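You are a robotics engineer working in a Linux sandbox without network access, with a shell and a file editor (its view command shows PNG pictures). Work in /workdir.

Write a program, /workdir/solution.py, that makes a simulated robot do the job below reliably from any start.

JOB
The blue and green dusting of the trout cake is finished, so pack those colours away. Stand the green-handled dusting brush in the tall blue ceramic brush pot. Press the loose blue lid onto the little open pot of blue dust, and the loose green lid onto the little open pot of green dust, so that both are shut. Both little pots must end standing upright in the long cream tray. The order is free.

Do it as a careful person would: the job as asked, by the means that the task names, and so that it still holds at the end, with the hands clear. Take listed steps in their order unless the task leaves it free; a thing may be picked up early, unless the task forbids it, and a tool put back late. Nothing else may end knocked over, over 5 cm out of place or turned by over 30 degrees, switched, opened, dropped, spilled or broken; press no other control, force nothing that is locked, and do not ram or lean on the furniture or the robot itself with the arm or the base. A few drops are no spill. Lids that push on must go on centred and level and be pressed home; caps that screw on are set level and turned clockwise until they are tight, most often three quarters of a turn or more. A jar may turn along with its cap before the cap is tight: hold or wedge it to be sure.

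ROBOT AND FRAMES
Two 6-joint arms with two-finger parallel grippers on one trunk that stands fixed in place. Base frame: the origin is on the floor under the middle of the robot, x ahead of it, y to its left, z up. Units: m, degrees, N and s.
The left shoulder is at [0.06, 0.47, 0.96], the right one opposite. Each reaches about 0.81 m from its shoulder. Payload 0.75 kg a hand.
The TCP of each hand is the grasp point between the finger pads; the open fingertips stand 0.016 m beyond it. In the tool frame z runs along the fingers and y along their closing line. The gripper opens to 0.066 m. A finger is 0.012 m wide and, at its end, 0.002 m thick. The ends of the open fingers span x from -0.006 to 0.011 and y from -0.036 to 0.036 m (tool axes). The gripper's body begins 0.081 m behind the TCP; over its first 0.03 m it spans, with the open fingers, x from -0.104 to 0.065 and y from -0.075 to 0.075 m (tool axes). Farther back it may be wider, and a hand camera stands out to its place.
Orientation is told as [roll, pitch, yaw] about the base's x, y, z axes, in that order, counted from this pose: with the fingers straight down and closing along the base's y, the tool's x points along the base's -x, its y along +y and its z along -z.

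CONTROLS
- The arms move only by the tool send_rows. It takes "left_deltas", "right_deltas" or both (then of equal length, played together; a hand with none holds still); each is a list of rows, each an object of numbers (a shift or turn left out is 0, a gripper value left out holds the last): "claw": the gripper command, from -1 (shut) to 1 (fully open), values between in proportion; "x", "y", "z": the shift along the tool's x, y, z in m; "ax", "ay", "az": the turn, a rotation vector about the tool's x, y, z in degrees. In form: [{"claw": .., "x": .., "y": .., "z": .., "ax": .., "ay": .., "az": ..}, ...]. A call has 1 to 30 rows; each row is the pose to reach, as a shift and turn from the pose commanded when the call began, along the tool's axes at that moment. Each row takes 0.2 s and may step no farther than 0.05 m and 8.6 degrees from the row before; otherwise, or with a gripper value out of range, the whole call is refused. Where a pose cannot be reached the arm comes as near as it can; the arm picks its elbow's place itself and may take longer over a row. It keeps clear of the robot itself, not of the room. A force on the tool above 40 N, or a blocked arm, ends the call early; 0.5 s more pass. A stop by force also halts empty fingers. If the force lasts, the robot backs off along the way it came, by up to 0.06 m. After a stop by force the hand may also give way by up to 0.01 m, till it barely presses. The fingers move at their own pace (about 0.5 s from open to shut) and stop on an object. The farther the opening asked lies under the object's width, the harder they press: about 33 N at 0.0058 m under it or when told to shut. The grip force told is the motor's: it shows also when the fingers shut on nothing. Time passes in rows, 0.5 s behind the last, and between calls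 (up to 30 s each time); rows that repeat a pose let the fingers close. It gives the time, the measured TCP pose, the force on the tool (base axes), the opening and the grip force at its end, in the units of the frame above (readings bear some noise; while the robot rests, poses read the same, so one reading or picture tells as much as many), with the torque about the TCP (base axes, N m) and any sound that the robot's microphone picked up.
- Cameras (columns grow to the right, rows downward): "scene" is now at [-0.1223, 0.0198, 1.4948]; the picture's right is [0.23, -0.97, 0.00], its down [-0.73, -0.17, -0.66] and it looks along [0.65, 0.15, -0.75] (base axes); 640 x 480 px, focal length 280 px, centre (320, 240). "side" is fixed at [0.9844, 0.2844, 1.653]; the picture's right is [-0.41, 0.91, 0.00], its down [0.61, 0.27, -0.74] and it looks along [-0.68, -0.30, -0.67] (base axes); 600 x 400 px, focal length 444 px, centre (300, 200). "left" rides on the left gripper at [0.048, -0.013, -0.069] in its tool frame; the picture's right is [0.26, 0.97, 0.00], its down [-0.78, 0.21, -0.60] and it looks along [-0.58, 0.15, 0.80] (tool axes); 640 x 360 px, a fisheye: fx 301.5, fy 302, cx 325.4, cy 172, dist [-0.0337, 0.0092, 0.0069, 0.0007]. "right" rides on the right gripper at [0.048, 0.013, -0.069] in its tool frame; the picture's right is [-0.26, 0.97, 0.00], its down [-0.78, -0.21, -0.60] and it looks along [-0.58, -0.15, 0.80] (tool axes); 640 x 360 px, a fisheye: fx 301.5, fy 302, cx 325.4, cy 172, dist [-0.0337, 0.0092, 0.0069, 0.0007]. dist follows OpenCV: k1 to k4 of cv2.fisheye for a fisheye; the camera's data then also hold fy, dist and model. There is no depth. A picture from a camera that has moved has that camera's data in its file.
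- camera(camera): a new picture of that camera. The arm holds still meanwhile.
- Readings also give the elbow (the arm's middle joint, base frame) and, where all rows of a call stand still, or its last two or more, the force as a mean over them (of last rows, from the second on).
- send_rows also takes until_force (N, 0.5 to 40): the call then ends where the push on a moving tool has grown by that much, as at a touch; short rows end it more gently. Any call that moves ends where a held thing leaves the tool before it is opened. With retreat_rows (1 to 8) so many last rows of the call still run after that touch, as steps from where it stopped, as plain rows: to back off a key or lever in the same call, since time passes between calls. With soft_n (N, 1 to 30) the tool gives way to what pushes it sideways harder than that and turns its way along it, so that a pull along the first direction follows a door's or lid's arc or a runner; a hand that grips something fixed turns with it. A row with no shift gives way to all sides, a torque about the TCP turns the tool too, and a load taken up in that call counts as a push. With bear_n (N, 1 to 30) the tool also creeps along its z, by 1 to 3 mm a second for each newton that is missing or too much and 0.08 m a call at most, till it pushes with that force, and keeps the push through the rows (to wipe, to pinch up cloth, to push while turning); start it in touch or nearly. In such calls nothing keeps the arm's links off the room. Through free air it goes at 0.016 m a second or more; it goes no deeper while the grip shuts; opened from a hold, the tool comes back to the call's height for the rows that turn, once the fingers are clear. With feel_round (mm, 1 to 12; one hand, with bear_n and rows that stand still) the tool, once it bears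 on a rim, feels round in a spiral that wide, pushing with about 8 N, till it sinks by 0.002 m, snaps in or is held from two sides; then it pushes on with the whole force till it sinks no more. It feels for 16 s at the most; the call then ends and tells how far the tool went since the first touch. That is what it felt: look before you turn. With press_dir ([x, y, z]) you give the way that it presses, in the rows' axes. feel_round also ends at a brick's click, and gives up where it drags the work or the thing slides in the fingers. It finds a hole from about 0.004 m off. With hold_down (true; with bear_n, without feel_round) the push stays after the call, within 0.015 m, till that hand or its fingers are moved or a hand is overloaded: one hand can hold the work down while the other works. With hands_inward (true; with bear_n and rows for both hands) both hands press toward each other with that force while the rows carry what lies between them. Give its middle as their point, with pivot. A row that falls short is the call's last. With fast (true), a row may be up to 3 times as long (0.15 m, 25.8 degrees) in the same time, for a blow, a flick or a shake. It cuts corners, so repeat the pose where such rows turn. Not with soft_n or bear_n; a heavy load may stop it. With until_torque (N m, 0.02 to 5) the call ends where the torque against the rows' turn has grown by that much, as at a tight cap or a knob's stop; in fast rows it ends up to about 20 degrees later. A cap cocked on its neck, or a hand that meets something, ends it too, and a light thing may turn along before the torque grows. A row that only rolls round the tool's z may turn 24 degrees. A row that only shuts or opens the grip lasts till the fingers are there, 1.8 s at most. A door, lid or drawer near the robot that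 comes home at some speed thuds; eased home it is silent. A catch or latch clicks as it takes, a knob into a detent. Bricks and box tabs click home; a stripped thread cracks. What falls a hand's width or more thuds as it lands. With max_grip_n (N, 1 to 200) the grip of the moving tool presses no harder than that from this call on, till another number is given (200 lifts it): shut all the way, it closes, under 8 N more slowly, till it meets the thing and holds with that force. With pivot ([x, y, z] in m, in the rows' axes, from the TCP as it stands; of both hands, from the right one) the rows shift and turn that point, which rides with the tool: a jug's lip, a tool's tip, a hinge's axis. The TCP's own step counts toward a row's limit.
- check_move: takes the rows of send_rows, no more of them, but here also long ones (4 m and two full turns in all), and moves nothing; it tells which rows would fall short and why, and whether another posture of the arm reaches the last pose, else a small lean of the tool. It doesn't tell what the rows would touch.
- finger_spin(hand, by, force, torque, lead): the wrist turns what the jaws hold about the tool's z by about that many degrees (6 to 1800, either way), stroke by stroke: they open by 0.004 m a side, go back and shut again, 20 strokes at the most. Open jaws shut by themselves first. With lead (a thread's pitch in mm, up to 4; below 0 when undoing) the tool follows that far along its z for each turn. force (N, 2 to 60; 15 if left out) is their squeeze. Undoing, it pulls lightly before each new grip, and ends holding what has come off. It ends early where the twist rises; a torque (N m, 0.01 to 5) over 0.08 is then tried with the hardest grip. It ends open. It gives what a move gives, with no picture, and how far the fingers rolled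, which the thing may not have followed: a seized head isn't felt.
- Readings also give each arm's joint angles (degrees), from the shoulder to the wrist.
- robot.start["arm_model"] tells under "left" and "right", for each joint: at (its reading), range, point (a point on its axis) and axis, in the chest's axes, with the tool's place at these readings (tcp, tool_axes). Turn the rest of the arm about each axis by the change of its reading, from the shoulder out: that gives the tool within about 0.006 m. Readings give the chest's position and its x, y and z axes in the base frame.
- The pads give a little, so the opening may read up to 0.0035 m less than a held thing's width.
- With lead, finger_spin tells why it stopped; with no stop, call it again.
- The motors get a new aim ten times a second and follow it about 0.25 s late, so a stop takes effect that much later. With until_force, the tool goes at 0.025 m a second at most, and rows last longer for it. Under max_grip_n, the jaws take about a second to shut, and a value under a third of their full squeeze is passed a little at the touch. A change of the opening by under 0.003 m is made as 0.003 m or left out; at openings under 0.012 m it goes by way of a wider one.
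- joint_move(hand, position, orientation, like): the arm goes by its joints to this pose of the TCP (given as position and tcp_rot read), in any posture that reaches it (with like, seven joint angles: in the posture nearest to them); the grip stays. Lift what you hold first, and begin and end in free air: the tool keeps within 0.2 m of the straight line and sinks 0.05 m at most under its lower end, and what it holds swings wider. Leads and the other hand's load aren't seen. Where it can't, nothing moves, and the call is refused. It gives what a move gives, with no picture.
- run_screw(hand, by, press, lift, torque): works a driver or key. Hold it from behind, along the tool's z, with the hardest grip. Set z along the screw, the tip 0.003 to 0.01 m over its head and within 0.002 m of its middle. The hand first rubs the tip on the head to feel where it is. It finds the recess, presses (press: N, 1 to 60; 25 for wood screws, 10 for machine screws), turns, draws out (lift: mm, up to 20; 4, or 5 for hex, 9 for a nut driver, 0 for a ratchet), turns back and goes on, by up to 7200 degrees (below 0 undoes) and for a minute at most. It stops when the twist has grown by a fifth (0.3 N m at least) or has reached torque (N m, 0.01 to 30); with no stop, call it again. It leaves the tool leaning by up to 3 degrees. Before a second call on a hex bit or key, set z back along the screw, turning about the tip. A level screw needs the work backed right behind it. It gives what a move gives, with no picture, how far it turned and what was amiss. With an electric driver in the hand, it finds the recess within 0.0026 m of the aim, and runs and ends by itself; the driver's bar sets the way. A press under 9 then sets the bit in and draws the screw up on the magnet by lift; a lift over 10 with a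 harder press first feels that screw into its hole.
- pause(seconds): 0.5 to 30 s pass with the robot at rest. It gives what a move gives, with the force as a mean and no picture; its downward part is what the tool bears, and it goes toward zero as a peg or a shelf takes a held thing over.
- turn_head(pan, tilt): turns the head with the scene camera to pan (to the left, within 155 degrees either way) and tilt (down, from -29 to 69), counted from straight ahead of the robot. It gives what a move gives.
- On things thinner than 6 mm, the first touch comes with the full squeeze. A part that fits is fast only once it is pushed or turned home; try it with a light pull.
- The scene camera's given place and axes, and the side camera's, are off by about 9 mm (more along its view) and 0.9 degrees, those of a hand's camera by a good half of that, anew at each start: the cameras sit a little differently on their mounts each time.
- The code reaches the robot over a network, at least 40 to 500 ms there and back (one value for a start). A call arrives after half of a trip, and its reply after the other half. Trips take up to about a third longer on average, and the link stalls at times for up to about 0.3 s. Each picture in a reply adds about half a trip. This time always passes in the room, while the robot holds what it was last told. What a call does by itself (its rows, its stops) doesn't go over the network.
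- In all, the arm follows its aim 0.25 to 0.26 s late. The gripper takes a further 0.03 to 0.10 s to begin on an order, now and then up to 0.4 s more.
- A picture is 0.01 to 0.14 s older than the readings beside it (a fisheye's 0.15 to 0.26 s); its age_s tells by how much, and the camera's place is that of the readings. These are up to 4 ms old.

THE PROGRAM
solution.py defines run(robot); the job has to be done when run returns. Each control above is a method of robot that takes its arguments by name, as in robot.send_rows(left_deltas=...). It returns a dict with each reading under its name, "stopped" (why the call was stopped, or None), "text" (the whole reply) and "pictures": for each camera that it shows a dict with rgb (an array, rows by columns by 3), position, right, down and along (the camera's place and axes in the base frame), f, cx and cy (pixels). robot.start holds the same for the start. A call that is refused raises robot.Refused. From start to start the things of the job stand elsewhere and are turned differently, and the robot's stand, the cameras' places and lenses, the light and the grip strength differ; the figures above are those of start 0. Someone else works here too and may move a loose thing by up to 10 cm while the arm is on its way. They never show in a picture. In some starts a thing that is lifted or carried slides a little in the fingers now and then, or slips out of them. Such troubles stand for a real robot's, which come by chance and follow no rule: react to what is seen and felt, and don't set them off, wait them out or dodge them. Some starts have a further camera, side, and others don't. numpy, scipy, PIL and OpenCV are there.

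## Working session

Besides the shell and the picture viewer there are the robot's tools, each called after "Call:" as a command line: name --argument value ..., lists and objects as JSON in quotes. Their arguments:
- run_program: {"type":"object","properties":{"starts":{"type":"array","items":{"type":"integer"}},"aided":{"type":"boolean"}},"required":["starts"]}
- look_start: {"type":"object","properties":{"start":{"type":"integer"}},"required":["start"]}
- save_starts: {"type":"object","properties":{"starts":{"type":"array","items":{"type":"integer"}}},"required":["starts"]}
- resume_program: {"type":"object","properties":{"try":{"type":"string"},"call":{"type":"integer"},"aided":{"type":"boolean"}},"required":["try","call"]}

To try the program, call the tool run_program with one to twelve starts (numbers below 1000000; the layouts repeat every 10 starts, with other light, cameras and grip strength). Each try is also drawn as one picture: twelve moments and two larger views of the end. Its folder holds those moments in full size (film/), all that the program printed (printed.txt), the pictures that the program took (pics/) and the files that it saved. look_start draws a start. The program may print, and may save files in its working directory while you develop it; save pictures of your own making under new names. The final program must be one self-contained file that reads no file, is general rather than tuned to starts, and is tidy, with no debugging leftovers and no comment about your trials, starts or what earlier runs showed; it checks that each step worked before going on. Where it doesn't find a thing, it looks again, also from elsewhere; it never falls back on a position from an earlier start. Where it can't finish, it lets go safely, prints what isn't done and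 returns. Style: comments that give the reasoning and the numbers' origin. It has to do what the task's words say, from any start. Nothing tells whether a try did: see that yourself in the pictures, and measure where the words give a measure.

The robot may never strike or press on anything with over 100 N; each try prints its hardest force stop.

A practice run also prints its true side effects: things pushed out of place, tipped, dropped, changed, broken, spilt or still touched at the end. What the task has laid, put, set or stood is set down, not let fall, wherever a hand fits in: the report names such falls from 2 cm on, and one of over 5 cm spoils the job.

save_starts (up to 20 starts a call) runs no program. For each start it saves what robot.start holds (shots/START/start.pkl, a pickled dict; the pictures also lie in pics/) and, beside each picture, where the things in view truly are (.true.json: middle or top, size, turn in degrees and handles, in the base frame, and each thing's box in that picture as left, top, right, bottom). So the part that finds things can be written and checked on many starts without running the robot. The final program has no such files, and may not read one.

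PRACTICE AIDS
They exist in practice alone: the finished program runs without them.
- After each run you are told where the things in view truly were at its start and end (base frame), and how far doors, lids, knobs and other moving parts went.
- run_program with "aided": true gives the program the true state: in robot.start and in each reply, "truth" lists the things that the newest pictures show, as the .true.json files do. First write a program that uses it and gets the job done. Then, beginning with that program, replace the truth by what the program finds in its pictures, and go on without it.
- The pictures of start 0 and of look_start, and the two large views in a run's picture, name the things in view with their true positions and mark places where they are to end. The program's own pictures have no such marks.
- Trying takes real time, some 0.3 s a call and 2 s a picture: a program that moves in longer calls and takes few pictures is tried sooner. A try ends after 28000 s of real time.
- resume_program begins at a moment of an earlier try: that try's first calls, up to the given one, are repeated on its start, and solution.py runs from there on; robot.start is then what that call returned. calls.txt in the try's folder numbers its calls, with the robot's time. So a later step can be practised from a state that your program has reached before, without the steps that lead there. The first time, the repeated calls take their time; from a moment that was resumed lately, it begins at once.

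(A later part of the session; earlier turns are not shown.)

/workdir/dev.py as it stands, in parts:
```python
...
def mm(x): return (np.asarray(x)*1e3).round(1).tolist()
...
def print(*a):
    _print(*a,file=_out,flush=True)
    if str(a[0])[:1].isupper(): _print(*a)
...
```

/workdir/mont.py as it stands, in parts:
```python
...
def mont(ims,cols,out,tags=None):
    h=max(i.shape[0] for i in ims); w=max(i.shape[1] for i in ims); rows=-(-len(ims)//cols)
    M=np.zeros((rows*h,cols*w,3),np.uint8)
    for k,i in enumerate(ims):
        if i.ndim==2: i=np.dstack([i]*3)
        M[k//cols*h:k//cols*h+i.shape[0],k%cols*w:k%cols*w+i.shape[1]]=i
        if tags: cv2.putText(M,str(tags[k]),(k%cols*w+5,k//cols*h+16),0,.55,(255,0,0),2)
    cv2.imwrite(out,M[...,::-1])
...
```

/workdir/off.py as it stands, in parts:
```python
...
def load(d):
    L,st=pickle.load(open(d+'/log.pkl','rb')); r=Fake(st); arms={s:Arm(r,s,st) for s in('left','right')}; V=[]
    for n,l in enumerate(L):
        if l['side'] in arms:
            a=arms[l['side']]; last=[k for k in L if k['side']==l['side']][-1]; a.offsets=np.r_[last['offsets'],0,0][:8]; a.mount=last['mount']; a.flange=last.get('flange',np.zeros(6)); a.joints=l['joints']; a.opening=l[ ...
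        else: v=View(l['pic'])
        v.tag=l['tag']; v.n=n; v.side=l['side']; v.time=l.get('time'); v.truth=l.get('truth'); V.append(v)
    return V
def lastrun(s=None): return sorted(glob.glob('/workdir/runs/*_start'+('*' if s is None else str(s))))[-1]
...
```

Call:
run_program --starts '[30,31,32,33,34,35,36,37,38,39]' --aided true

```text
start 30: the program ran to its end; ended at 436 s after 239 calls; force stops 0; side effects: none; picture: runs/021_start30/film.png
truly, at the start (base frame, m): dusting brush middle [0.377, 0.164, 0.907], turned 2.0 degrees; brush pot middle [0.38, 0.027, 0.953], turned 89.0 degrees; blue dust pot middle [0.619, 0.192, 0.963], turned 56.0 degrees; pot tray top [0.512, 0.162, 0.903], turned -84.0 degrees; green dust pot middle [0.582, 0.278, 0.963], turned 30.0 degrees; green pot lid middle [0.531, 0.311, 0.951], turned 89.0 degrees; pink dust pot middle [0.401, -0.248, 0.915], turned 109.0 degrees; pot tray middle [0.512, 0.162, 0.907], turned -84.0 degrees; trout cake middle [0.618, 0.427, 0.988], turned 114.0 degrees; work sheet middle [0.481, -0.224, 0.901], its own corners [[0.638, -0.415, 0.901], [0.614, -0.015, 0.901], [0.324, -0.033, 0.901], [0.348, -0.432, 0.901]], 100% lying open; blue pot lid middle [0.641, 0.24, 0.951], turned 89.0 degrees; wooden turntable middle [0.583, 0.45, 0.927], turned to -0.0 degrees (shut 0.0, open 360.0); mixing dish middle [0.536, -0.209, 0.908], turned 89.0 degrees; cake board middle [0.63, 0.429, 0.942], turned 114.0 degrees
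truly, at the end (base frame, m): dusting brush middle [0.398, 0.018, 0.998], turned -123.0 degrees; brush pot middle [0.38, 0.027, 0.953], turned 89.0 degrees; blue dust pot middle [0.497, 0.13, 0.919], turned 35.0 degrees; pot tray top [0.512, 0.162, 0.903], turned -84.0 degrees; green dust pot middle [0.494, 0.187, 0.919], turned 18.0 degrees; trout cake middle [0.618, 0.427, 0.988], turned 115.0 degrees; pink dust pot middle [0.401, -0.248, 0.915], turned 109.0 degrees; wooden turntable middle [0.583, 0.45, 0.927], turned to 0.6 degrees (shut 0.0, open 360.0); cake board middle [0.63, 0.429, 0.942], turned 115.0 degrees; work sheet middle [0.481, -0.224, 0.901], its own corners [[0.638, -0.415, 0.901], [0.614, -0.015, 0.901], [0.324, -0.033, 0.901], [0.348, -0.432, 0.901]], 100% lying open; green pot lid middle [0.494, 0.187, 0.932], turned 32.0 degrees; mixing dish middle [0.536, -0.209, 0.908], turned 89.0 degrees
truly, parts that move: wooden turntable turns from 0 (shut) to 360 (open) degrees: -0 at the start, -0 to 0.8 on the way, 0.6 at the end
Both pots are shut and in the tray; the brush is in its pot.

start 31: the program ran to its end; ended at 671 s after 339 calls; force stops 0; side effects: none; picture: runs/021_start31/film.png
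truly, at the start (base frame, m): dusting brush middle [0.365, 0.174, 0.905], turned 9.0 degrees; brush pot middle [0.45, 0.065, 0.951], turned -174.0 degrees; blue dust pot middle [0.602, 0.23, 0.961], turned 63.0 degrees; pot tray top [0.616, 0.185, 0.902], turned 111.0 degrees; green dust pot middle [0.556, 0.311, 0.961], turned 37.0 degrees; green pot lid middle [0.502, 0.338, 0.949], turned 96.0 degrees; pink dust pot middle [0.436, -0.232, 0.913], turned 116.0 degrees; blue pot lid middle [0.618, 0.28, 0.949], turned 96.0 degrees; work sheet middle [0.513, -0.199, 0.899], its own corners [[0.691, -0.37, 0.899], [0.621, 0.023, 0.899], [0.336, -0.027, 0.899], [0.405, -0.421, 0.899]], 100% lying open; trout cake middle [0.574, 0.463, 0.986], turned 121.0 degrees
truly, at the end (base frame, m): dusting brush middle [0.47, 0.061, 0.996], turned -122.0 degrees; brush pot middle [0.45, 0.065, 0.951], turned -174.0 degrees; blue dust pot middle [0.644, 0.161, 0.917], turned 29.0 degrees; pot tray top [0.616, 0.185, 0.902], turned 111.0 degrees; green dust pot middle [0.625, 0.109, 0.917], turned 22.0 degrees; trout cake middle [0.574, 0.463, 0.986], turned 121.0 degrees; wooden turntable middle [0.537, 0.482, 0.926], turned to -0.4 degrees (shut 0.0, open 360.0); cake board middle [0.586, 0.466, 0.941], turned 121.0 degrees; pink dust pot middle [0.436, -0.232, 0.913], turned 116.0 degrees; work sheet middle [0.513, -0.199, 0.899], its own corners [[0.691, -0.37, 0.899], [0.621, 0.023, 0.899], [0.336, -0.027, 0.899], [0.405, -0.421, 0.899]], 100% lying open
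truly, parts that move: wooden turntable turns from 0 (shut) to 360 (open) degrees: -0 at the start, -0.7 to 0.1 on the way, -0.4 at the end
Trouble: the left hand has no room or reach for the green shut pot.
Trouble: the left hand has no room or reach for the green shut pot.
Trouble: the left hand has no room or reach for the blue shut pot.
Trouble: the tray was not found.
Not done: put the green pot in the tray; put the blue pot in the tray.

start 32: the program ran to its end; ended at 477 s after 256 calls; force stops 0; side effects: none; picture: runs/021_start32/film.png
truly, at the start (base frame, m): dusting brush middle [0.323, -0.557, 0.913], turned -2.0 degrees; brush pot middle [0.316, -0.694, 0.959], turned 85.0 degrees; blue dust pot middle [0.566, -0.547, 0.968], turned 52.0 degrees; pot tray top [0.549, -0.624, 0.909], turned 110.0 degrees; green dust pot middle [0.536, -0.458, 0.968], turned 26.0 degrees; teal pot lid middle [0.392, 0.378, 0.934], turned 85.0 degrees; teal dust pot middle [0.392, 0.378, 0.92], turned 85.0 degrees; white pot lid middle [0.386, 0.299, 0.934], turned 85.0 degrees; green pot lid middle [0.488, -0.422, 0.957], turned 85.0 degrees; white dust pot middle [0.386, 0.299, 0.92], turned 85.0 degrees; trout cake middle [0.582, -0.312, 0.994], turned 110.0 degrees; yellow pot lid middle [0.379, 0.219, 0.934], turned 85.0 degrees; wooden turntable middle [0.549, -0.286, 0.933], turned to -0.0 degrees (shut 0.0, open 360.0); yellow dust pot middle [0.379, 0.219, 0.92], turned 85.0 degrees; ramekin middle [0.578, 0.444, 0.929], turned 85.0 degrees; cake board middle [0.594, -0.311, 0.948], turned 110.0 degrees
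truly, at the end (base frame, m): dusting brush middle [0.323, -0.557, 0.913], turned -2.0 degrees; brush pot middle [0.316, -0.694, 0.959], turned 85.0 degrees; blue dust pot middle [0.573, -0.688, 0.924], turned 40.0 degrees; pot tray top [0.549, -0.624, 0.909], turned 110.0 degrees; green dust pot middle [0.54, -0.644, 0.924], turned -30.0 degrees; teal pot lid middle [0.392, 0.378, 0.934], turned 85.0 degrees; teal dust pot middle [0.392, 0.378, 0.92], turned 85.0 degrees; white pot lid middle [0.386, 0.299, 0.934], turned 85.0 degrees; white dust pot middle [0.386, 0.299, 0.92], turned 85.0 degrees; yellow pot lid middle [0.379, 0.219, 0.934], turned 85.0 degrees; yellow dust pot middle [0.379, 0.219, 0.92], turned 85.0 degrees; trout cake middle [0.583, -0.311, 0.994], turned 112.0 degrees; ramekin middle [0.578, 0.444, 0.929], turned 85.0 degrees; green pot lid middle [0.54, -0.644, 0.938], turned 16.0 degrees; wooden turntable middle [0.549, -0.286, 0.933], turned to 1.8 degrees (shut 0.0, open 360.0); pot tray middle [0.549, -0.624, 0.913], turned 110.0 degrees
truly, parts that move: wooden turntable turns from 0 (shut) to 360 (open) degrees: -0 at the start, -0 to 2 on the way, 1.8 at the end
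Trouble: the brush or its pot is not where it was.
Trouble: the brush or its pot is not where it was.
Trouble: the brush or its pot is not where it was.
Not done: stand the brush in its pot.

start 33: the program ran to its end; ended at 723 s after 314 calls; force stops 0; side effects: none; picture: runs/021_start33/film.png
truly, at the start (base frame, m): dusting brush middle [0.391, 0.134, 0.91], turned 2.0 degrees; brush pot middle [0.392, -0.004, 0.956], turned 89.0 degrees; blue dust pot middle [0.633, 0.158, 0.966], turned 56.0 degrees; pot tray top [0.563, 0.104, 0.906], turned -74.0 degrees; green dust pot middle [0.597, 0.245, 0.966], turned 30.0 degrees; pink dust pot middle [0.41, -0.279, 0.918], turned 109.0 degrees; green pot lid middle [0.547, 0.278, 0.954], turned 89.0 degrees; work sheet middle [0.49, -0.256, 0.904], its own corners [[0.644, -0.449, 0.904], [0.625, -0.049, 0.904], [0.336, -0.063, 0.904], [0.355, -0.462, 0.904]], 100% lying open; pot tray middle [0.563, 0.104, 0.91], turned -74.0 degrees; mixing dish middle [0.545, -0.242, 0.911], turned 89.0 degrees; pink pot lid middle [0.457, -0.155, 0.906], turned 89.0 degrees; blue pot lid middle [0.655, 0.206, 0.954], turned 89.0 degrees; trout cake middle [0.635, 0.393, 0.991], turned 114.0 degrees
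truly, at the end (base frame, m): dusting brush middle [0.412, -0.009, 1.001], turned -92.0 degrees; brush pot middle [0.392, -0.004, 0.956], turned 89.0 degrees; blue dust pot middle [0.602, 0.043, 0.922], turned 77.0 degrees; pot tray top [0.563, 0.104, 0.906], turned -74.0 degrees; green dust pot middle [0.55, 0.07, 0.922], turned 14.0 degrees; pink dust pot middle [0.41, -0.279, 0.918], turned 109.0 degrees; trout cake middle [0.635, 0.394, 0.991], turned 115.0 degrees; wooden turntable middle [0.6, 0.417, 0.93], turned to 0.8 degrees (shut 0.0, open 360.0); work sheet middle [0.49, -0.256, 0.904], its own corners [[0.644, -0.449, 0.904], [0.625, -0.049, 0.904], [0.336, -0.063, 0.904], [0.355, -0.462, 0.904]], 100% lying open; cake board middle [0.647, 0.395, 0.945], turned 114.0 degrees; mixing dish middle [0.545, -0.242, 0.911], turned 89.0 degrees; pink pot lid middle [0.457, -0.155, 0.906], turned 89.0 degrees
truly, parts that move: wooden turntable turns from 0 (shut) to 360 (open) degrees: -0 at the start, -0 to 1.4 on the way, 0.8 at the end
Not done: put the green pot in the tray; put the blue pot in the tray.

start 34: the program ran to its end; ended at 439 s after 235 calls; force stops 0; side effects: none; picture: runs/021_start34/film.png
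truly, at the start (base frame, m): dusting brush middle [0.325, 0.21, 0.907], turned 6.0 degrees; brush pot middle [0.336, 0.073, 0.953], turned 93.0 degrees; blue dust pot middle [0.564, 0.252, 0.962], turned 60.0 degrees; pot tray top [0.515, 0.155, 0.903], turned -161.0 degrees; green dust pot middle [0.522, 0.336, 0.962], turned 34.0 degrees; green pot lid middle [0.47, 0.365, 0.951], turned 93.0 degrees; pink dust pot middle [0.374, -0.201, 0.915], turned 113.0 degrees; trout cake middle [0.549, 0.487, 0.988], turned 118.0 degrees; blue pot lid middle [0.583, 0.301, 0.951], turned 93.0 degrees; wooden turntable middle [0.512, 0.508, 0.927], turned to -0.0 degrees (shut 0.0, open 360.0); pot tray middle [0.515, 0.155, 0.907], turned -161.0 degrees; cake board middle [0.561, 0.489, 0.942], turned 118.0 degrees; work sheet middle [0.453, -0.171, 0.9], its own corners [[0.621, -0.352, 0.901], [0.572, 0.045, 0.901], [0.285, 0.009, 0.9], [0.334, -0.388, 0.9]], 100% lying open
truly, at the end (base frame, m): dusting brush middle [0.355, 0.064, 0.998], turned -133.0 degrees; brush pot middle [0.336, 0.073, 0.953], turned 93.0 degrees; blue dust pot middle [0.503, 0.14, 0.918], turned 71.0 degrees; pot tray top [0.515, 0.155, 0.903], turned -161.0 degrees; green dust pot middle [0.446, 0.149, 0.918], turned 13.0 degrees; trout cake middle [0.549, 0.487, 0.988], turned 119.0 degrees; wooden turntable middle [0.512, 0.508, 0.927], turned to 1.0 degrees (shut 0.0, open 360.0); cake board middle [0.561, 0.49, 0.942], turned 119.0 degrees; pink dust pot middle [0.374, -0.201, 0.915], turned 113.0 degrees; green pot lid middle [0.446, 0.149, 0.932], turned 26.0 degrees; work sheet middle [0.453, -0.171, 0.9], its own corners [[0.621, -0.352, 0.901], [0.572, 0.045, 0.901], [0.285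, 0.009, 0.9], [0.334, -0.388, 0.9]], 100% lying open; blue pot lid middle [0.503, 0.14, 0.932], turned 56.0 degrees
truly, parts that move: wooden turntable turns from 0 (shut) to 360 (open) degrees: -0 at the start, -0 to 1.5 on the way, 1 at the end
Both pots are shut and in the tray; the brush is in its pot.

start 35: the program ran to its end; ended at 427 s after 226 calls; force stops 0; side effects: none; picture: runs/021_start35/film.png
truly, at the start (base frame, m): dusting brush middle [0.34, 0.115, 0.9], turned 10.0 degrees; brush pot middle [0.36, -0.021, 0.946], turned 97.0 degrees; blue dust pot middle [0.576, 0.172, 0.956], turned 64.0 degrees; pot tray top [0.62, 0.108, 0.897], turned -34.0 degrees; green dust pot middle [0.529, 0.253, 0.956], turned 38.0 degrees; green pot lid middle [0.474, 0.279, 0.944], turned 97.0 degrees; pink dust pot middle [0.416, -0.291, 0.908], turned 117.0 degrees; trout cake middle [0.546, 0.406, 0.982], turned 122.0 degrees; work sheet middle [0.492, -0.257, 0.894], its own corners [[0.672, -0.427, 0.894], [0.597, -0.034, 0.894], [0.312, -0.088, 0.894], [0.387, -0.481, 0.894]], 100% lying open; blue pot lid middle [0.592, 0.223, 0.944], turned 97.0 degrees; wooden turntable middle [0.508, 0.424, 0.921], turned to -0.0 degrees (shut 0.0, open 360.0); cake board middle [0.557, 0.409, 0.936], turned 122.0 degrees; mixing dish middle [0.545, -0.236, 0.901], turned 97.0 degrees; pink pot lid middle [0.446, -0.162, 0.897], turned 97.0 degrees
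truly, at the end (base frame, m): dusting brush middle [0.381, -0.024, 0.991], turned -109.0 degrees; brush pot middle [0.36, -0.022, 0.946], turned 96.0 degrees; blue dust pot middle [0.664, 0.108, 0.912], turned 65.0 degrees; pot tray top [0.62, 0.108, 0.897], turned -34.0 degrees; green dust pot middle [0.615, 0.096, 0.912], turned 10.0 degrees; trout cake middle [0.546, 0.407, 0.982], turned 123.0 degrees; wooden turntable middle [0.508, 0.424, 0.921], turned to 1.7 degrees (shut 0.0, open 360.0); pink dust pot middle [0.416, -0.291, 0.908], turned 117.0 degrees; cake board middle [0.558, 0.41, 0.936], turned 123.0 degrees; work sheet middle [0.492, -0.257, 0.894], its own corners [[0.672, -0.427, 0.894], [0.597, -0.034, 0.894], [0.312, -0.088, 0.894], [0.387, -0.481, 0.894]], 100% lying open; black dust pot middle [0.252, 0.797, 0.908], turned 97.0 degrees; mixing dish middle [0.545, -0.236, 0.901], turned 97.0 degrees; pink pot lid middle [0.446, -0.162, 0.897], turned 97.0 degrees
truly, parts that move: wooden turntable turns from 0 (shut) to 360 (open) degrees: -0 at the start, -0 to 2 on the way, 1.7 at the end
Both pots are shut and in the tray; the brush is in its pot.

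start 36: the program ran to its end; ended at 455 s after 235 calls; force stops 0; side effects: none; picture: runs/021_start36/film.png
truly, at the start (base frame, m): dusting brush middle [0.358, 0.155, 0.897], turned 1.0 degrees; brush pot middle [0.358, 0.018, 0.943], turned 89.0 degrees; blue dust pot middle [0.6, 0.178, 0.953], turned 56.0 degrees; pot tray top [0.543, 0.097, 0.894], turned -159.0 degrees; green dust pot middle [0.565, 0.266, 0.953], turned 30.0 degrees; green pot lid middle [0.515, 0.299, 0.941], turned 89.0 degrees; pink dust pot middle [0.375, -0.258, 0.905], turned 109.0 degrees; trout cake middle [0.603, 0.414, 0.979], turned 114.0 degrees; work sheet middle [0.456, -0.235, 0.891], its own corners [[0.609, -0.428, 0.892], [0.592, -0.029, 0.891], [0.302, -0.041, 0.891], [0.319, -0.441, 0.891]], 100% lying open; wooden turntable middle [0.568, 0.438, 0.918], turned to -0.0 degrees (shut 0.0, open 360.0); blue pot lid middle [0.623, 0.226, 0.941], turned 89.0 degrees; mixing dish middle [0.511, -0.221, 0.898], turned 89.0 degrees; cake board middle [0.615, 0.415, 0.933], turned 114.0 degrees; pot tray middle [0.543, 0.097, 0.898], turned -159.0 degrees; pink pot lid middle [0.423, -0.134, 0.894], turned 89.0 degrees
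truly, at the end (base frame, m): dusting brush middle [0.376, 0.007, 0.989], turned -134.0 degrees; brush pot middle [0.358, 0.016, 0.943], turned 89.0 degrees; blue dust pot middle [0.525, 0.072, 0.909], turned 54.0 degrees; pot tray top [0.543, 0.097, 0.894], turned -159.0 degrees; green dust pot middle [0.473, 0.091, 0.909], turned 9.0 degrees; trout cake middle [0.603, 0.414, 0.979], turned 114.0 degrees; pink dust pot middle [0.375, -0.258, 0.905], turned 109.0 degrees; wooden turntable middle [0.568, 0.438, 0.918], turned to 0.0 degrees (shut 0.0, open 360.0); cake board middle [0.615, 0.415, 0.933], turned 114.0 degrees; work sheet middle [0.456, -0.235, 0.891], its own corners [[0.609, -0.428, 0.892], [0.592, -0.029, 0.891], [0.302, -0.041, 0.891], [0.319, -0.441, 0.891]], 100% lying open; mixing dish middle [0.511, -0.221, 0.898], turned 89.0 degrees
truly, parts that move: wooden turntable turns from 0 (shut) to 360 (open) degrees: -0 at the start, -0.3 to 0.6 on the way, 0 at the end
Both pots are shut and in the tray; the brush is in its pot.

start 37: the program ran to its end; ended at 450 s after 248 calls; force stops 0; side effects: none; picture: runs/021_start37/film.png
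truly, at the start (base frame, m): dusting brush middle [0.42, 0.216, 0.916], turned 0.0 degrees; brush pot middle [0.418, 0.079, 0.962], turned 87.0 degrees; blue dust pot middle [0.662, 0.235, 0.972], turned 54.0 degrees; pot tray top [0.663, 0.177, 0.912], turned 12.0 degrees; green dust pot middle [0.629, 0.323, 0.972], turned 28.0 degrees; green pot lid middle [0.579, 0.357, 0.96], turned 87.0 degrees; pink dust pot middle [0.43, -0.197, 0.924], turned 107.0 degrees; trout cake middle [0.67, 0.47, 0.997], turned 112.0 degrees; work sheet middle [0.511, -0.175, 0.91], its own corners [[0.661, -0.372, 0.91], [0.651, 0.028, 0.91], [0.361, 0.021, 0.909], [0.371, -0.379, 0.91]], 100% lying open; blue pot lid middle [0.686, 0.282, 0.96], turned 87.0 degrees
truly, at the end (base frame, m): dusting brush middle [0.438, 0.072, 1.007], turned -113.0 degrees; brush pot middle [0.418, 0.079, 0.962], turned 87.0 degrees; blue dust pot middle [0.668, 0.235, 0.972], turned 55.0 degrees; pot tray top [0.663, 0.177, 0.912], turned 12.0 degrees; green dust pot middle [0.597, 0.137, 0.928], turned 41.0 degrees; trout cake middle [0.671, 0.471, 0.997], turned 114.0 degrees; pink dust pot middle [0.43, -0.197, 0.924], turned 107.0 degrees; wooden turntable middle [0.636, 0.495, 0.936], turned to 1.3 degrees (shut 0.0, open 360.0); cake board middle [0.682, 0.473, 0.951], turned 114.0 degrees; work sheet middle [0.511, -0.175, 0.91], its own corners [[0.661, -0.372, 0.91], [0.651, 0.028, 0.91], [0.361, 0.021, 0.909], [0.371, -0.379, 0.91]], 100% lying open
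truly, parts that move: wooden turntable turns from 0 (shut) to 360 (open) degrees: -0 at the start, -0 to 1.4 on the way, 1.3 at the end
Trouble: the left hand has no room or reach for the blue shut pot.
Trouble: the left hand has no room or reach for the blue shut pot.
Trouble: the left hand has no room or reach for the blue shut pot.
Not done: put the blue pot in the tray.

start 38: the program ran to its end; ended at 432 s after 218 calls; force stops 0; side effects: none; picture: runs/021_start38/film.png
truly, at the start (base frame, m): dusting brush middle [0.334, -0.058, 0.897], turned -3.0 degrees; brush pot middle [0.401, -0.177, 0.943], turned -115.0 degrees; blue dust pot middle [0.577, -0.051, 0.952], turned 51.0 degrees; pot tray top [0.592, -0.107, 0.893], turned 157.0 degrees; green dust pot middle [0.548, 0.038, 0.952], turned 25.0 degrees; black pot lid middle [0.394, 0.628, 0.918], turned 84.0 degrees; black dust pot middle [0.394, 0.628, 0.904], turned 84.0 degrees; flat brush middle [0.398, -0.302, 0.894], turned -90.0 degrees; pink pot lid middle [0.378, -0.35, 0.893], turned 84.0 degrees; yellow dust pot middle [0.403, 0.718, 0.904], turned 84.0 degrees; green pot lid middle [0.5, 0.075, 0.941], turned 84.0 degrees; pink dust pot middle [0.321, -0.47, 0.905], turned 104.0 degrees; pot tray middle [0.592, -0.107, 0.897], turned 157.0 degrees; trout cake middle [0.597, 0.183, 0.978], turned 109.0 degrees; work sheet middle [0.403, -0.453, 0.89], its own corners [[0.542, -0.657, 0.891], [0.554, -0.257, 0.891], [0.264, -0.249, 0.89], [0.252, -0.649, 0.89]], 100% lying open; blue pot lid middle [0.603, -0.005, 0.941], turned 84.0 degrees
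truly, at the end (base frame, m): dusting brush middle [0.334, -0.058, 0.897], turned -3.0 degrees; brush pot middle [0.401, -0.177, 0.943], turned -115.0 degrees; blue dust pot middle [0.577, -0.051, 0.952], turned 51.0 degrees; green dust pot middle [0.548, 0.038, 0.952], turned 25.0 degrees; pink dust pot middle [0.321, -0.47, 0.905], turned 104.0 degrees; work sheet middle [0.403, -0.453, 0.89], its own corners [[0.542, -0.657, 0.891], [0.554, -0.257, 0.891], [0.264, -0.249, 0.89], [0.252, -0.649, 0.89]], 100% lying open; black pot lid middle [0.394, 0.628, 0.918], turned 84.0 degrees; pink pot lid middle [0.378, -0.35, 0.893], turned 84.0 degrees; mixing dish middle [0.459, -0.443, 0.898], turned 84.0 degrees; black dust pot middle [0.394, 0.628, 0.904], turned 84.0 degrees; flat brush middle [0.398, -0.302, 0.894], turned -90.0 degrees; yellow dust pot middle [0.403, 0.718, 0.904], turned 84.0 degrees; trout cake middle [0.597, 0.183, 0.978], turned 109.0 degrees; white pot lid middle [0.411, 0.797, 0.918], turned 84.0 degrees; water glass middle [0.58, 0.68, 0.928], turned 84.0 degrees; white dust pot middle [0.411, 0.797, 0.904], turned 84.0 degrees
truly, parts that move: wooden turntable turns from 0 (shut) to 360 (open) degrees: -0 at the start, -0 to -0 on the way, -0 at the end
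Trouble: the right hand has no room or reach for the green lid.
Trouble: the right hand has no room or reach for the green lid.
Trouble: the right hand has no room or reach for the green lid.
Trouble: the right hand has no room or reach for the blue lid.
Trouble: the right hand has no room or reach for the blue lid.
Trouble: the right hand has no room or reach for the blue lid.
Trouble: the right arm can't reach from the brush to its pot.
Trouble: the right arm can't reach from the brush to its pot.
Trouble: the right arm can't reach from the brush to its pot.
Not done: shut the green pot and put it in the tray; shut the blue pot and put it in the tray; stand the brush in its pot.

start 39: the program ran to its end; ended at 568 s after 259 calls; force stops 0; side effects: none; picture: runs/021_start39/film.png
truly, at the start (base frame, m): dusting brush middle [0.341, 0.157, 0.914], turned 4.0 degrees; brush pot middle [0.347, 0.019, 0.959], turned 91.0 degrees; blue dust pot middle [0.581, 0.191, 0.969], turned 58.0 degrees; pot tray top [0.53, 0.104, 0.91], turned 79.0 degrees; green dust pot middle [0.542, 0.276, 0.969], turned 32.0 degrees; green pot lid middle [0.491, 0.307, 0.958], turned 91.0 degrees; pink dust pot middle [0.376, -0.255, 0.922], turned 111.0 degrees; trout cake middle [0.574, 0.426, 0.995], turned 116.0 degrees; work sheet middle [0.456, -0.229, 0.907], its own corners [[0.618, -0.415, 0.908], [0.582, -0.017, 0.908], [0.294, -0.042, 0.907], [0.329, -0.441, 0.907]], 100% lying open; wooden turntable middle [0.538, 0.448, 0.934], turned to -0.0 degrees (shut 0.0, open 360.0); blue pot lid middle [0.602, 0.239, 0.958], turned 91.0 degrees; cake board middle [0.586, 0.428, 0.949], turned 116.0 degrees; mixing dish middle [0.51, -0.213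, 0.914], turned 91.0 degrees; pot tray middle [0.53, 0.104, 0.914], turned 79.0 degrees; pink pot lid middle [0.419, -0.129, 0.91], turned 91.0 degrees
truly, at the end (base frame, m): dusting brush middle [0.367, 0.014, 1.005], turned -161.0 degrees; brush pot middle [0.347, 0.019, 0.959], turned 91.0 degrees; blue dust pot middle [0.524, 0.034, 0.925], turned 47.0 degrees; pot tray top [0.53, 0.104, 0.91], turned 79.0 degrees; green dust pot middle [0.509, 0.088, 0.925], turned 24.0 degrees; trout cake middle [0.574, 0.427, 0.995], turned 118.0 degrees; wooden turntable middle [0.538, 0.448, 0.934], turned to 1.4 degrees (shut 0.0, open 360.0); pink dust pot middle [0.376, -0.255, 0.922], turned 111.0 degrees; cake board middle [0.586, 0.429, 0.949], turned 118.0 degrees; work sheet middle [0.456, -0.229, 0.907], its own corners [[0.618, -0.415, 0.908], [0.582, -0.017, 0.908], [0.294, -0.042, 0.907], [0.329, -0.441, 0.907]], 100% lying open; mixing dish middle [0.51, -0.213, 0.914], turned 91.0 degrees; pink pot lid middle [0.419, -0.129, 0.91], turned 91.0 degrees
truly, parts that move: wooden turntable turns from 0 (shut) to 360 (open) degrees: -0 at the start, -0 to 1.8 on the way, 1.4 at the end
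Both pots are shut and in the tray; the brush is in its pot.
```

```bash
cd /workdir && for s in 31 33; do echo "#### $s"; grep -E '^(==|top|board|tray|Trouble|plan|head)' runs/021_start$s/dev.txt | cut -c1-130; done
```

```text
#### 31
head jar [474.0, 66.0, 900.0] 0.8
head blue [630.0, 234.0, 948.0] 0.79
head green [582.0, 318.0, 948.0] 0.79
top 0.9000768663963505 left [ 0.   0.  -0.4 -0.2  0.2  4.2  0.1 -0. ] [ 1.8 -4.1  1.1 -0.9 -0.2  0.1]
board [590.0, 468.0, 948.1] 121.0 0.6
board [586.0, 468.0, 948.1] 121.0 0.41
tray [618.0, 186.0, 914.1] 111.0 0.36 view 6
== shut green 69.2
plan [0.015, 0.0, 31.0, -17.6421, 10.0, 0.01, 0.006] [556.8, 312.0, 974.1]
== stow green 151.5
board [587.0, 468.0, 948.1] 120.625 0.38
tray [618.0, 186.0, 914.1] 111.0 0.34 view 32
plan [0.0038, 1.0, -17.7535, -32.3814, 37.0, 0.01, 0.008] [625.1, 111.6, 922.1]
== shut blue 213.7
plan [0.0086, 0.0, -18.7742, -23.8802, 22.0, 0.0048, 0.006] [602.0, 230.0, 973.5]
== stow blue 274.3
board [587.5, 468.0, 948.1] 120.625 0.37
tray [618.0, 186.0, 914.1] 111.0 0.28 view 54
plan [0.0046, 0.0, -23.8743, -57.8014, 40.0, 0.01, 0.0016] [644.4, 161.9, 922.1]
== stand_brush 334.2
plan brush (np.float64(0.04774664641406417), 30)
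plan brush (np.float64(0.0006211060312496012), 30)
== inspect_tray 417.8
board [584.8, 465.0, 948.1] 120.625 0.41
tray [477.0, 417.0, 914.1] 50.0 0.17 view 79
board [586.4, 466.5, 948.1] 120.625 0.44
tray [480.0, 417.0, 914.1] 44.5 0.23 view 82
== stow green 442.4
board [587.2, 465.8, 948.1] 120.625 0.31
tray [477.0, 414.0, 914.1] 49.0 0.23 view 85
Trouble: the left hand has no room or reach for the green shut pot.
== stow green 502.1
board [586.1, 466.9, 948.1] 121.0 0.3
tray [486.0, 408.0, 914.1] 51.0 0.23 view 97
Trouble: the left hand has no room or reach for the green shut pot.
== stow blue 560.1
board [587.0, 467.4, 948.1] 121.0 0.3
tray [489.0, 342.0, 914.1] 142.0 0.22 view 109
Trouble: the left hand has no room or reach for the blue shut pot.
== stow blue 590.2
board [586.0, 467.7, 948.1] 120.625 0.32
tray [453.0, 453.0, 914.1] 19.0 0.15 view 115
board [585.5, 464.9, 948.1] 120.625 0.37
tray [315.0, 606.0, 914.1] 94.5 0.2 view 118
board [585.3, 466.4, 948.1] 120.625 0.42
tray [474.0, 417.0, 914.1] 44.5 0.17 view 121
Trouble: the tray was not found.
== inspect_tray 639.1
board [585.1, 467.2, 948.1] 120.625 0.31
tray [453.0, 456.0, 914.1] 18.0 0.15 view 124
board [585.1, 464.6, 948.1] 120.625 0.36
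tray [315.0, 606.0, 914.1] 94.5 0.2 view 127
== withdraw 665.3
#### 33
head jar [408.0, -6.0, 900.0] 0.76
head blue [648.0, 150.0, 948.0] 0.75
head green [618.0, 240.0, 948.0] 0.71
top 0.9042621096924115 left [ 0.  -0.2  0.1 -2.6 -0.8 -0.1  0.1 -0. ] [ 3.6  0.3 -0.5 -0.2  0.1 -0.4]
board [649.0, 403.0, 952.3] 114.5 0.49
board [650.0, 404.0, 952.3] 114.5 0.38
tray [573.0, 111.0, 918.3] 107.0 0.49 view 6
== shut green 89.1
plan [0.0138, 0.0, 24.5, -21.6318, 22.0, 0.01, 0.006] [602.8, 254.7, 979.3]
== stow green 178.6
board [650.5, 404.5, 952.3] 115.625 0.33
tray [573.0, 114.0, 918.3] 106.5 0.49 view 32
plan [0.0046, 1.0, -21.4225, -38.0449, 28.0, 0.01, 0.01] [557.9, 80.3, 926.3]
== shut blue 248.4
plan [0.008, 0.0, -22.6456, -27.2707, 43.0, 0.0062, 0.006] [643.8, 169.1, 979.4]
== stow blue 324.0
board [650.8, 406.2, 952.3] 115.625 0.33
tray [573.0, 111.0, 918.3] 107.5 0.39 view 54
plan [0.0034, 0.0, -27.2641, -7.1766, 49.0, 0.01, 0.0027] [607.5, 54.8, 926.3]
== stand_brush 397.7
plan brush (np.float64(0.047646303720058715), 30)
plan brush (np.float64(-0.013356907347234463), 30)
== inspect_tray 494.0
board [650.9, 405.6, 952.3] 115.25 0.37
tray [606.0, 165.0, 918.3] 15.0 0.27 view 79
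== stow green 507.5
board [652.4, 405.3, 952.3] 115.25 0.41
tray [573.0, 111.0, 918.3] 107.0 0.31 view 82
== inspect_tray 566.6
board [651.7, 405.2, 952.3] 115.25 0.37
tray [606.0, 165.0, 918.3] 15.0 0.26 view 94
== stow green 580.1
board [652.9, 405.1, 952.3] 115.25 0.4
tray [573.0, 111.0, 918.3] 107.0 0.33 view 97
== inspect_tray 610.6
board [651.9, 405.0, 952.3] 115.25 0.37
tray [606.0, 165.0, 918.3] 15.0 0.27 view 103
== stow blue 623.9
board [653.0, 405.0, 952.3] 115.25 0.4
tray [573.0, 111.0, 918.3] 107.5 0.3 view 106
== inspect_tray 656.6
board [652.0, 405.0, 952.3] 115.25 0.37
tray [606.0, 165.0, 918.3] 15.0 0.26 view 112
== stow blue 670.4
board [653.0, 405.0, 952.3] 115.25 0.41
tray [573.0, 111.0, 918.3] 107.0 0.3 view 115
== inspect_tray 702.9
board [652.0, 405.0, 952.3] 115.25 0.37
tray [606.0, 165.0, 918.3] 15.5 0.26 view 121
== withdraw 716.2
```

```bash
cd /workdir && echo 32; grep -A12 -m1 '== stand_brush' runs/021_start32/dev.txt | cut -c1-130; grep '^top' runs/021_start32/dev.txt; echo 37;  grep -E '^(==|top|board|tray|Trouble|plan|head)' runs/021_start37/dev.txt | cut -c1-130 | head -22; echo 38; head -24 runs/021_start38/dev.txt | cut -c1-150
```

```text
32
== stand_brush 313.3
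jar [316.2, -690.8, 906.3] 0.74 view 65
in jar [np.int64(0), np.int64(0), np.int64(0)] view 65
jar [302.2, -678.6, 906.3] 0.54 view 68
brush [320.4, -653.3, 911.3] 89.0 0.9
brush [318.4, -655.3, 911.3] 89.0 0.9 view 69
plan brush (np.float64(0.0476232712454276), 30)
jar [295.7, -668.2, 906.3] 0.45 view 72
Trouble: the brush or its pot is not where it was.
== stand_brush 363.9
jar [316.1, -690.6, 906.3] 0.72 view 73
in jar [np.int64(0), np.int64(0), np.int64(0)] view 73
jar [302.1, -678.3, 906.3] 0.53 view 76
top 0.906294352891383 right [ 0.  -0.5  0.6  0.6 -0.1 -3.2 -0.   0.1] [  1.6   6.9 -11.2  -0.4  -0.4  -0. ]
37
head jar [444.0, 72.0, 900.0] 0.77
head blue [696.0, 234.0, 948.0] 0.85
head green [666.0, 324.0, 948.0] 0.56
top 0.9098150349969267 left [ 0.   0.1 -0.2 -2.7 -1.5 -1.   0.1 -0.2] [ 9.2  0.2 -1.5 -0.2 -0.3  0. ]
board [689.0, 479.0, 957.8] 113.5 0.52
board [688.0, 484.0, 957.8] 113.5 0.38
tray [675.0, 189.0, 923.8] 12.5 0.48 view 6
== shut green 65.6
plan [0.013, 0.0, 23.5, -13.3235, 25.0, 0.0095, 0.006] [637.8, 333.3, 983.6]
== stow green 138.9
board [690.5, 483.5, 957.8] 114.25 0.35
tray [675.0, 189.0, 923.8] 12.5 0.49 view 32
plan [-0.0027, 1.0, -13.2343, -0.4596, 31.0, 0.01, 0.0071] [606.0, 149.1, 931.8]
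== shut blue 197.2
plan [0.0087, 0.0, -25.3683, -19.9426, 43.0, 0.007, 0.006] [676.2, 246.6, 983.6]
== stow blue 257.9
board [688.8, 483.3, 957.8] 114.625 0.36
tray [675.0, 189.0, 923.8] 12.5 0.42 view 54
Trouble: the left hand has no room or reach for the blue shut pot.
== stow blue 285.0
board [687.9, 483.1, 957.8] 114.625 0.34
tray [675.0, 189.0, 923.8] 12.5 0.42 view 60
38
head jar [384.0, -186.0, 900.0] 0.67
head blue [564.0, -66.0, 948.0] 0.78
head green [534.0, 24.0, 948.0] 0.71
top 0.89020144952747 right [ 0.   0.2 -0.1  1.9 -2.2  0.3 -0.  -0.2] [-2.1 -0.9  0.7 -0.  -0.5  0.3]
board [613.0, 195.0, 938.2] 110.0 0.49
board [611.0, 192.0, 938.2] 110.0 0.41
jar [407.2, -171.2, 890.2] 0.98 view 6
tray [597.0, -99.0, 904.2] 158.0 0.56 view 6
  spot the blue open pot 0.2 [579.0, -45.0, 938.2] 0.83
  spot the green open pot 0.2 [549.0, 45.0, 938.2] 0.77
  spot the blue lid 0.2 [607.0, 3.0, 938.2] 0.8
  spot the green lid 0.2 [555.0, 65.0, 938.2] 0.69
== shut green 76.3
  spot the green open pot 0.03 [547.0, 45.0, 938.2] 0.81
  fit the green open pot [550.8, 45.7, 939.2] 0.69 view 21
  spot the green lid 0.03 [563.0, 67.0, 938.2] 0.47
  fit the green lid [556.0, 57.2, 940.5] 0.35 view 24
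  spot the green lid 0.15 [505.0, 83.0, 938.2] 0.64
  spot the green lid 0.03 [503.0, 83.0, 938.2] 0.9
  fit the green lid [502.4, 82.2, 938.9] 0.78 view 30
Trouble: the right hand has no room or reach for the green lid.
== shut green 145.7
  spot the green open pot 0.03 [548.8, 45.7, 938.2] 0.81
  fit the green open pot [550.8, 45.8, 939.2] 0.68 view 33
```

Call:
save_starts --starts '[48,58,68,78,88,98,108,118,47,57,67,77,87,43,53,63,45,55,65,42]'

```text
shots/48: start.pkl, pics/000_scene.true.json, pics/000_right.true.json, pics/000_left.true.json, pics/000_side.true.json
shots/58: start.pkl, pics/000_scene.true.json, pics/000_right.true.json, pics/000_left.true.json, pics/000_side.true.json
shots/68: start.pkl, pics/000_scene.true.json, pics/000_right.true.json, pics/000_left.true.json, pics/000_side.true.json
shots/78: start.pkl, pics/000_scene.true.json, pics/000_right.true.json, pics/000_left.true.json, pics/000_side.true.json
shots/88: start.pkl, pics/000_scene.true.json, pics/000_right.true.json, pics/000_left.true.json, pics/000_side.true.json
shots/98: start.pkl, pics/000_scene.true.json, pics/000_right.true.json, pics/000_left.true.json, pics/000_side.true.json
shots/108: start.pkl, pics/000_scene.true.json, pics/000_right.true.json, pics/000_left.true.json, pics/000_side.true.json
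shots/118: start.pkl, pics/000_scene.true.json, pics/000_right.true.json, pics/000_left.true.json, pics/000_side.true.json
shots/47: start.pkl, pics/000_scene.true.json, pics/000_right.true.json, pics/000_left.true.json, pics/000_side.true.json
shots/57: start.pkl, pics/000_scene.true.json, pics/000_right.true.json, pics/000_left.true.json, pics/000_side.true.json
shots/67: start.pkl, pics/000_scene.true.json, pics/000_right.true.json, pics/000_left.true.json, pics/000_side.true.json
shots/77: start.pkl, pics/000_scene.true.json, pics/000_right.true.json, pics/000_left.true.json, pics/000_side.true.json
shots/87: start.pkl, pics/000_scene.true.json, pics/000_right.true.json, pics/000_left.true.json, pics/000_side.true.json
shots/43: start.pkl, pics/000_scene.true.json, pics/000_right.true.json, pics/000_left.true.json, pics/000_side.true.json
shots/53: start.pkl, pics/000_scene.true.json, pics/000_right.true.json, pics/000_left.true.json, pics/000_side.true.json
shots/63: start.pkl, pics/000_scene.true.json, pics/000_right.true.json, pics/000_left.true.json, pics/000_side.true.json
shots/45: start.pkl, pics/000_scene.true.json, pics/000_right.true.json, pics/000_left.true.json, pics/000_side.true.json
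shots/55: start.pkl, pics/000_scene.true.json, pics/000_right.true.json, pics/000_left.true.json, pics/000_side.true.json
shots/65: start.pkl, pics/000_scene.true.json, pics/000_right.true.json, pics/000_left.true.json, pics/000_side.true.json
shots/42: start.pkl, pics/000_scene.true.json, pics/000_right.true.json, pics/000_left.true.json, pics/000_side.true.json
```

```bash
cd /workdir && cat tr.py; ls shots | tr '\n' ' '; cat > k5.py <<'E'
from h3 import *
ims=[]
for s,ns,c in ((31,(54,79),[.618,.186,.914]),(33,(82,79),[.573,.111,.918])):
    V=load(lastrun(s))
    for n in ns:
        for v in V[n:n+3]: ims.append(np.ascontiguousarray(v.rgb[::-1,::-1])); print(mm(v.tip))
mont(ims,3,'pics/m.png')
E
python3 k5.py
```

```text
import json,glob,pickle
def truth(s):
    T={}
    for f in sorted(glob.glob(f'shots/{s}/pics/*.true.json')):
        for t in json.load(open(f))['things']:
            n=t['name']+('_top' if 'top' in t else '')
            T.setdefault(n,t)
    return T
def start(s): return pickle.load(open(f'shots/{s}/start.pkl','rb'))
if __name__=='__main__':
  for s in range(20):
    T=truth(s); d=start(s)
    print('==',s,d['left_position'],d['right_position'],d['head pan, tilt'],d['chest position'],list(d['pictures']),d['pictures']['scene']['f'],d['pictures']['scene']['position'],d['pictures']['left']['f'])
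    for n in sorted(T):
        t=T[n]
        if s<11: print('   ',n,t.get('centre',t.get('top')),t.get('size'),t.get('yaw'),t.get('tilt'),t.get('foot_top_z'))
0 1 10 108 11 118 12 13 14 15 16 17 18 19 2 3 4 42 43 45 47 48 5 53 55 57 58 6 63 65 67 68 7 77 78 8 87 88 9 98 [538.3, 356.0, 1091.2]
[476.0, 258.5, 1095.6]
[434.2, 150.1, 1094.7]
[537.3, 355.9, 1091.7]
[474.2, 258.9, 1092.6]
[410.9, 170.0, 1130.7]
[531.8, 338.5, 1098.4]
[466.0, 244.4, 1098.4]
[398.7, 157.1, 1131.1]
[516.4, 290.4, 1098.6]
[442.1, 203.1, 1096.7]
[366.0, 123.6, 1129.9]
```

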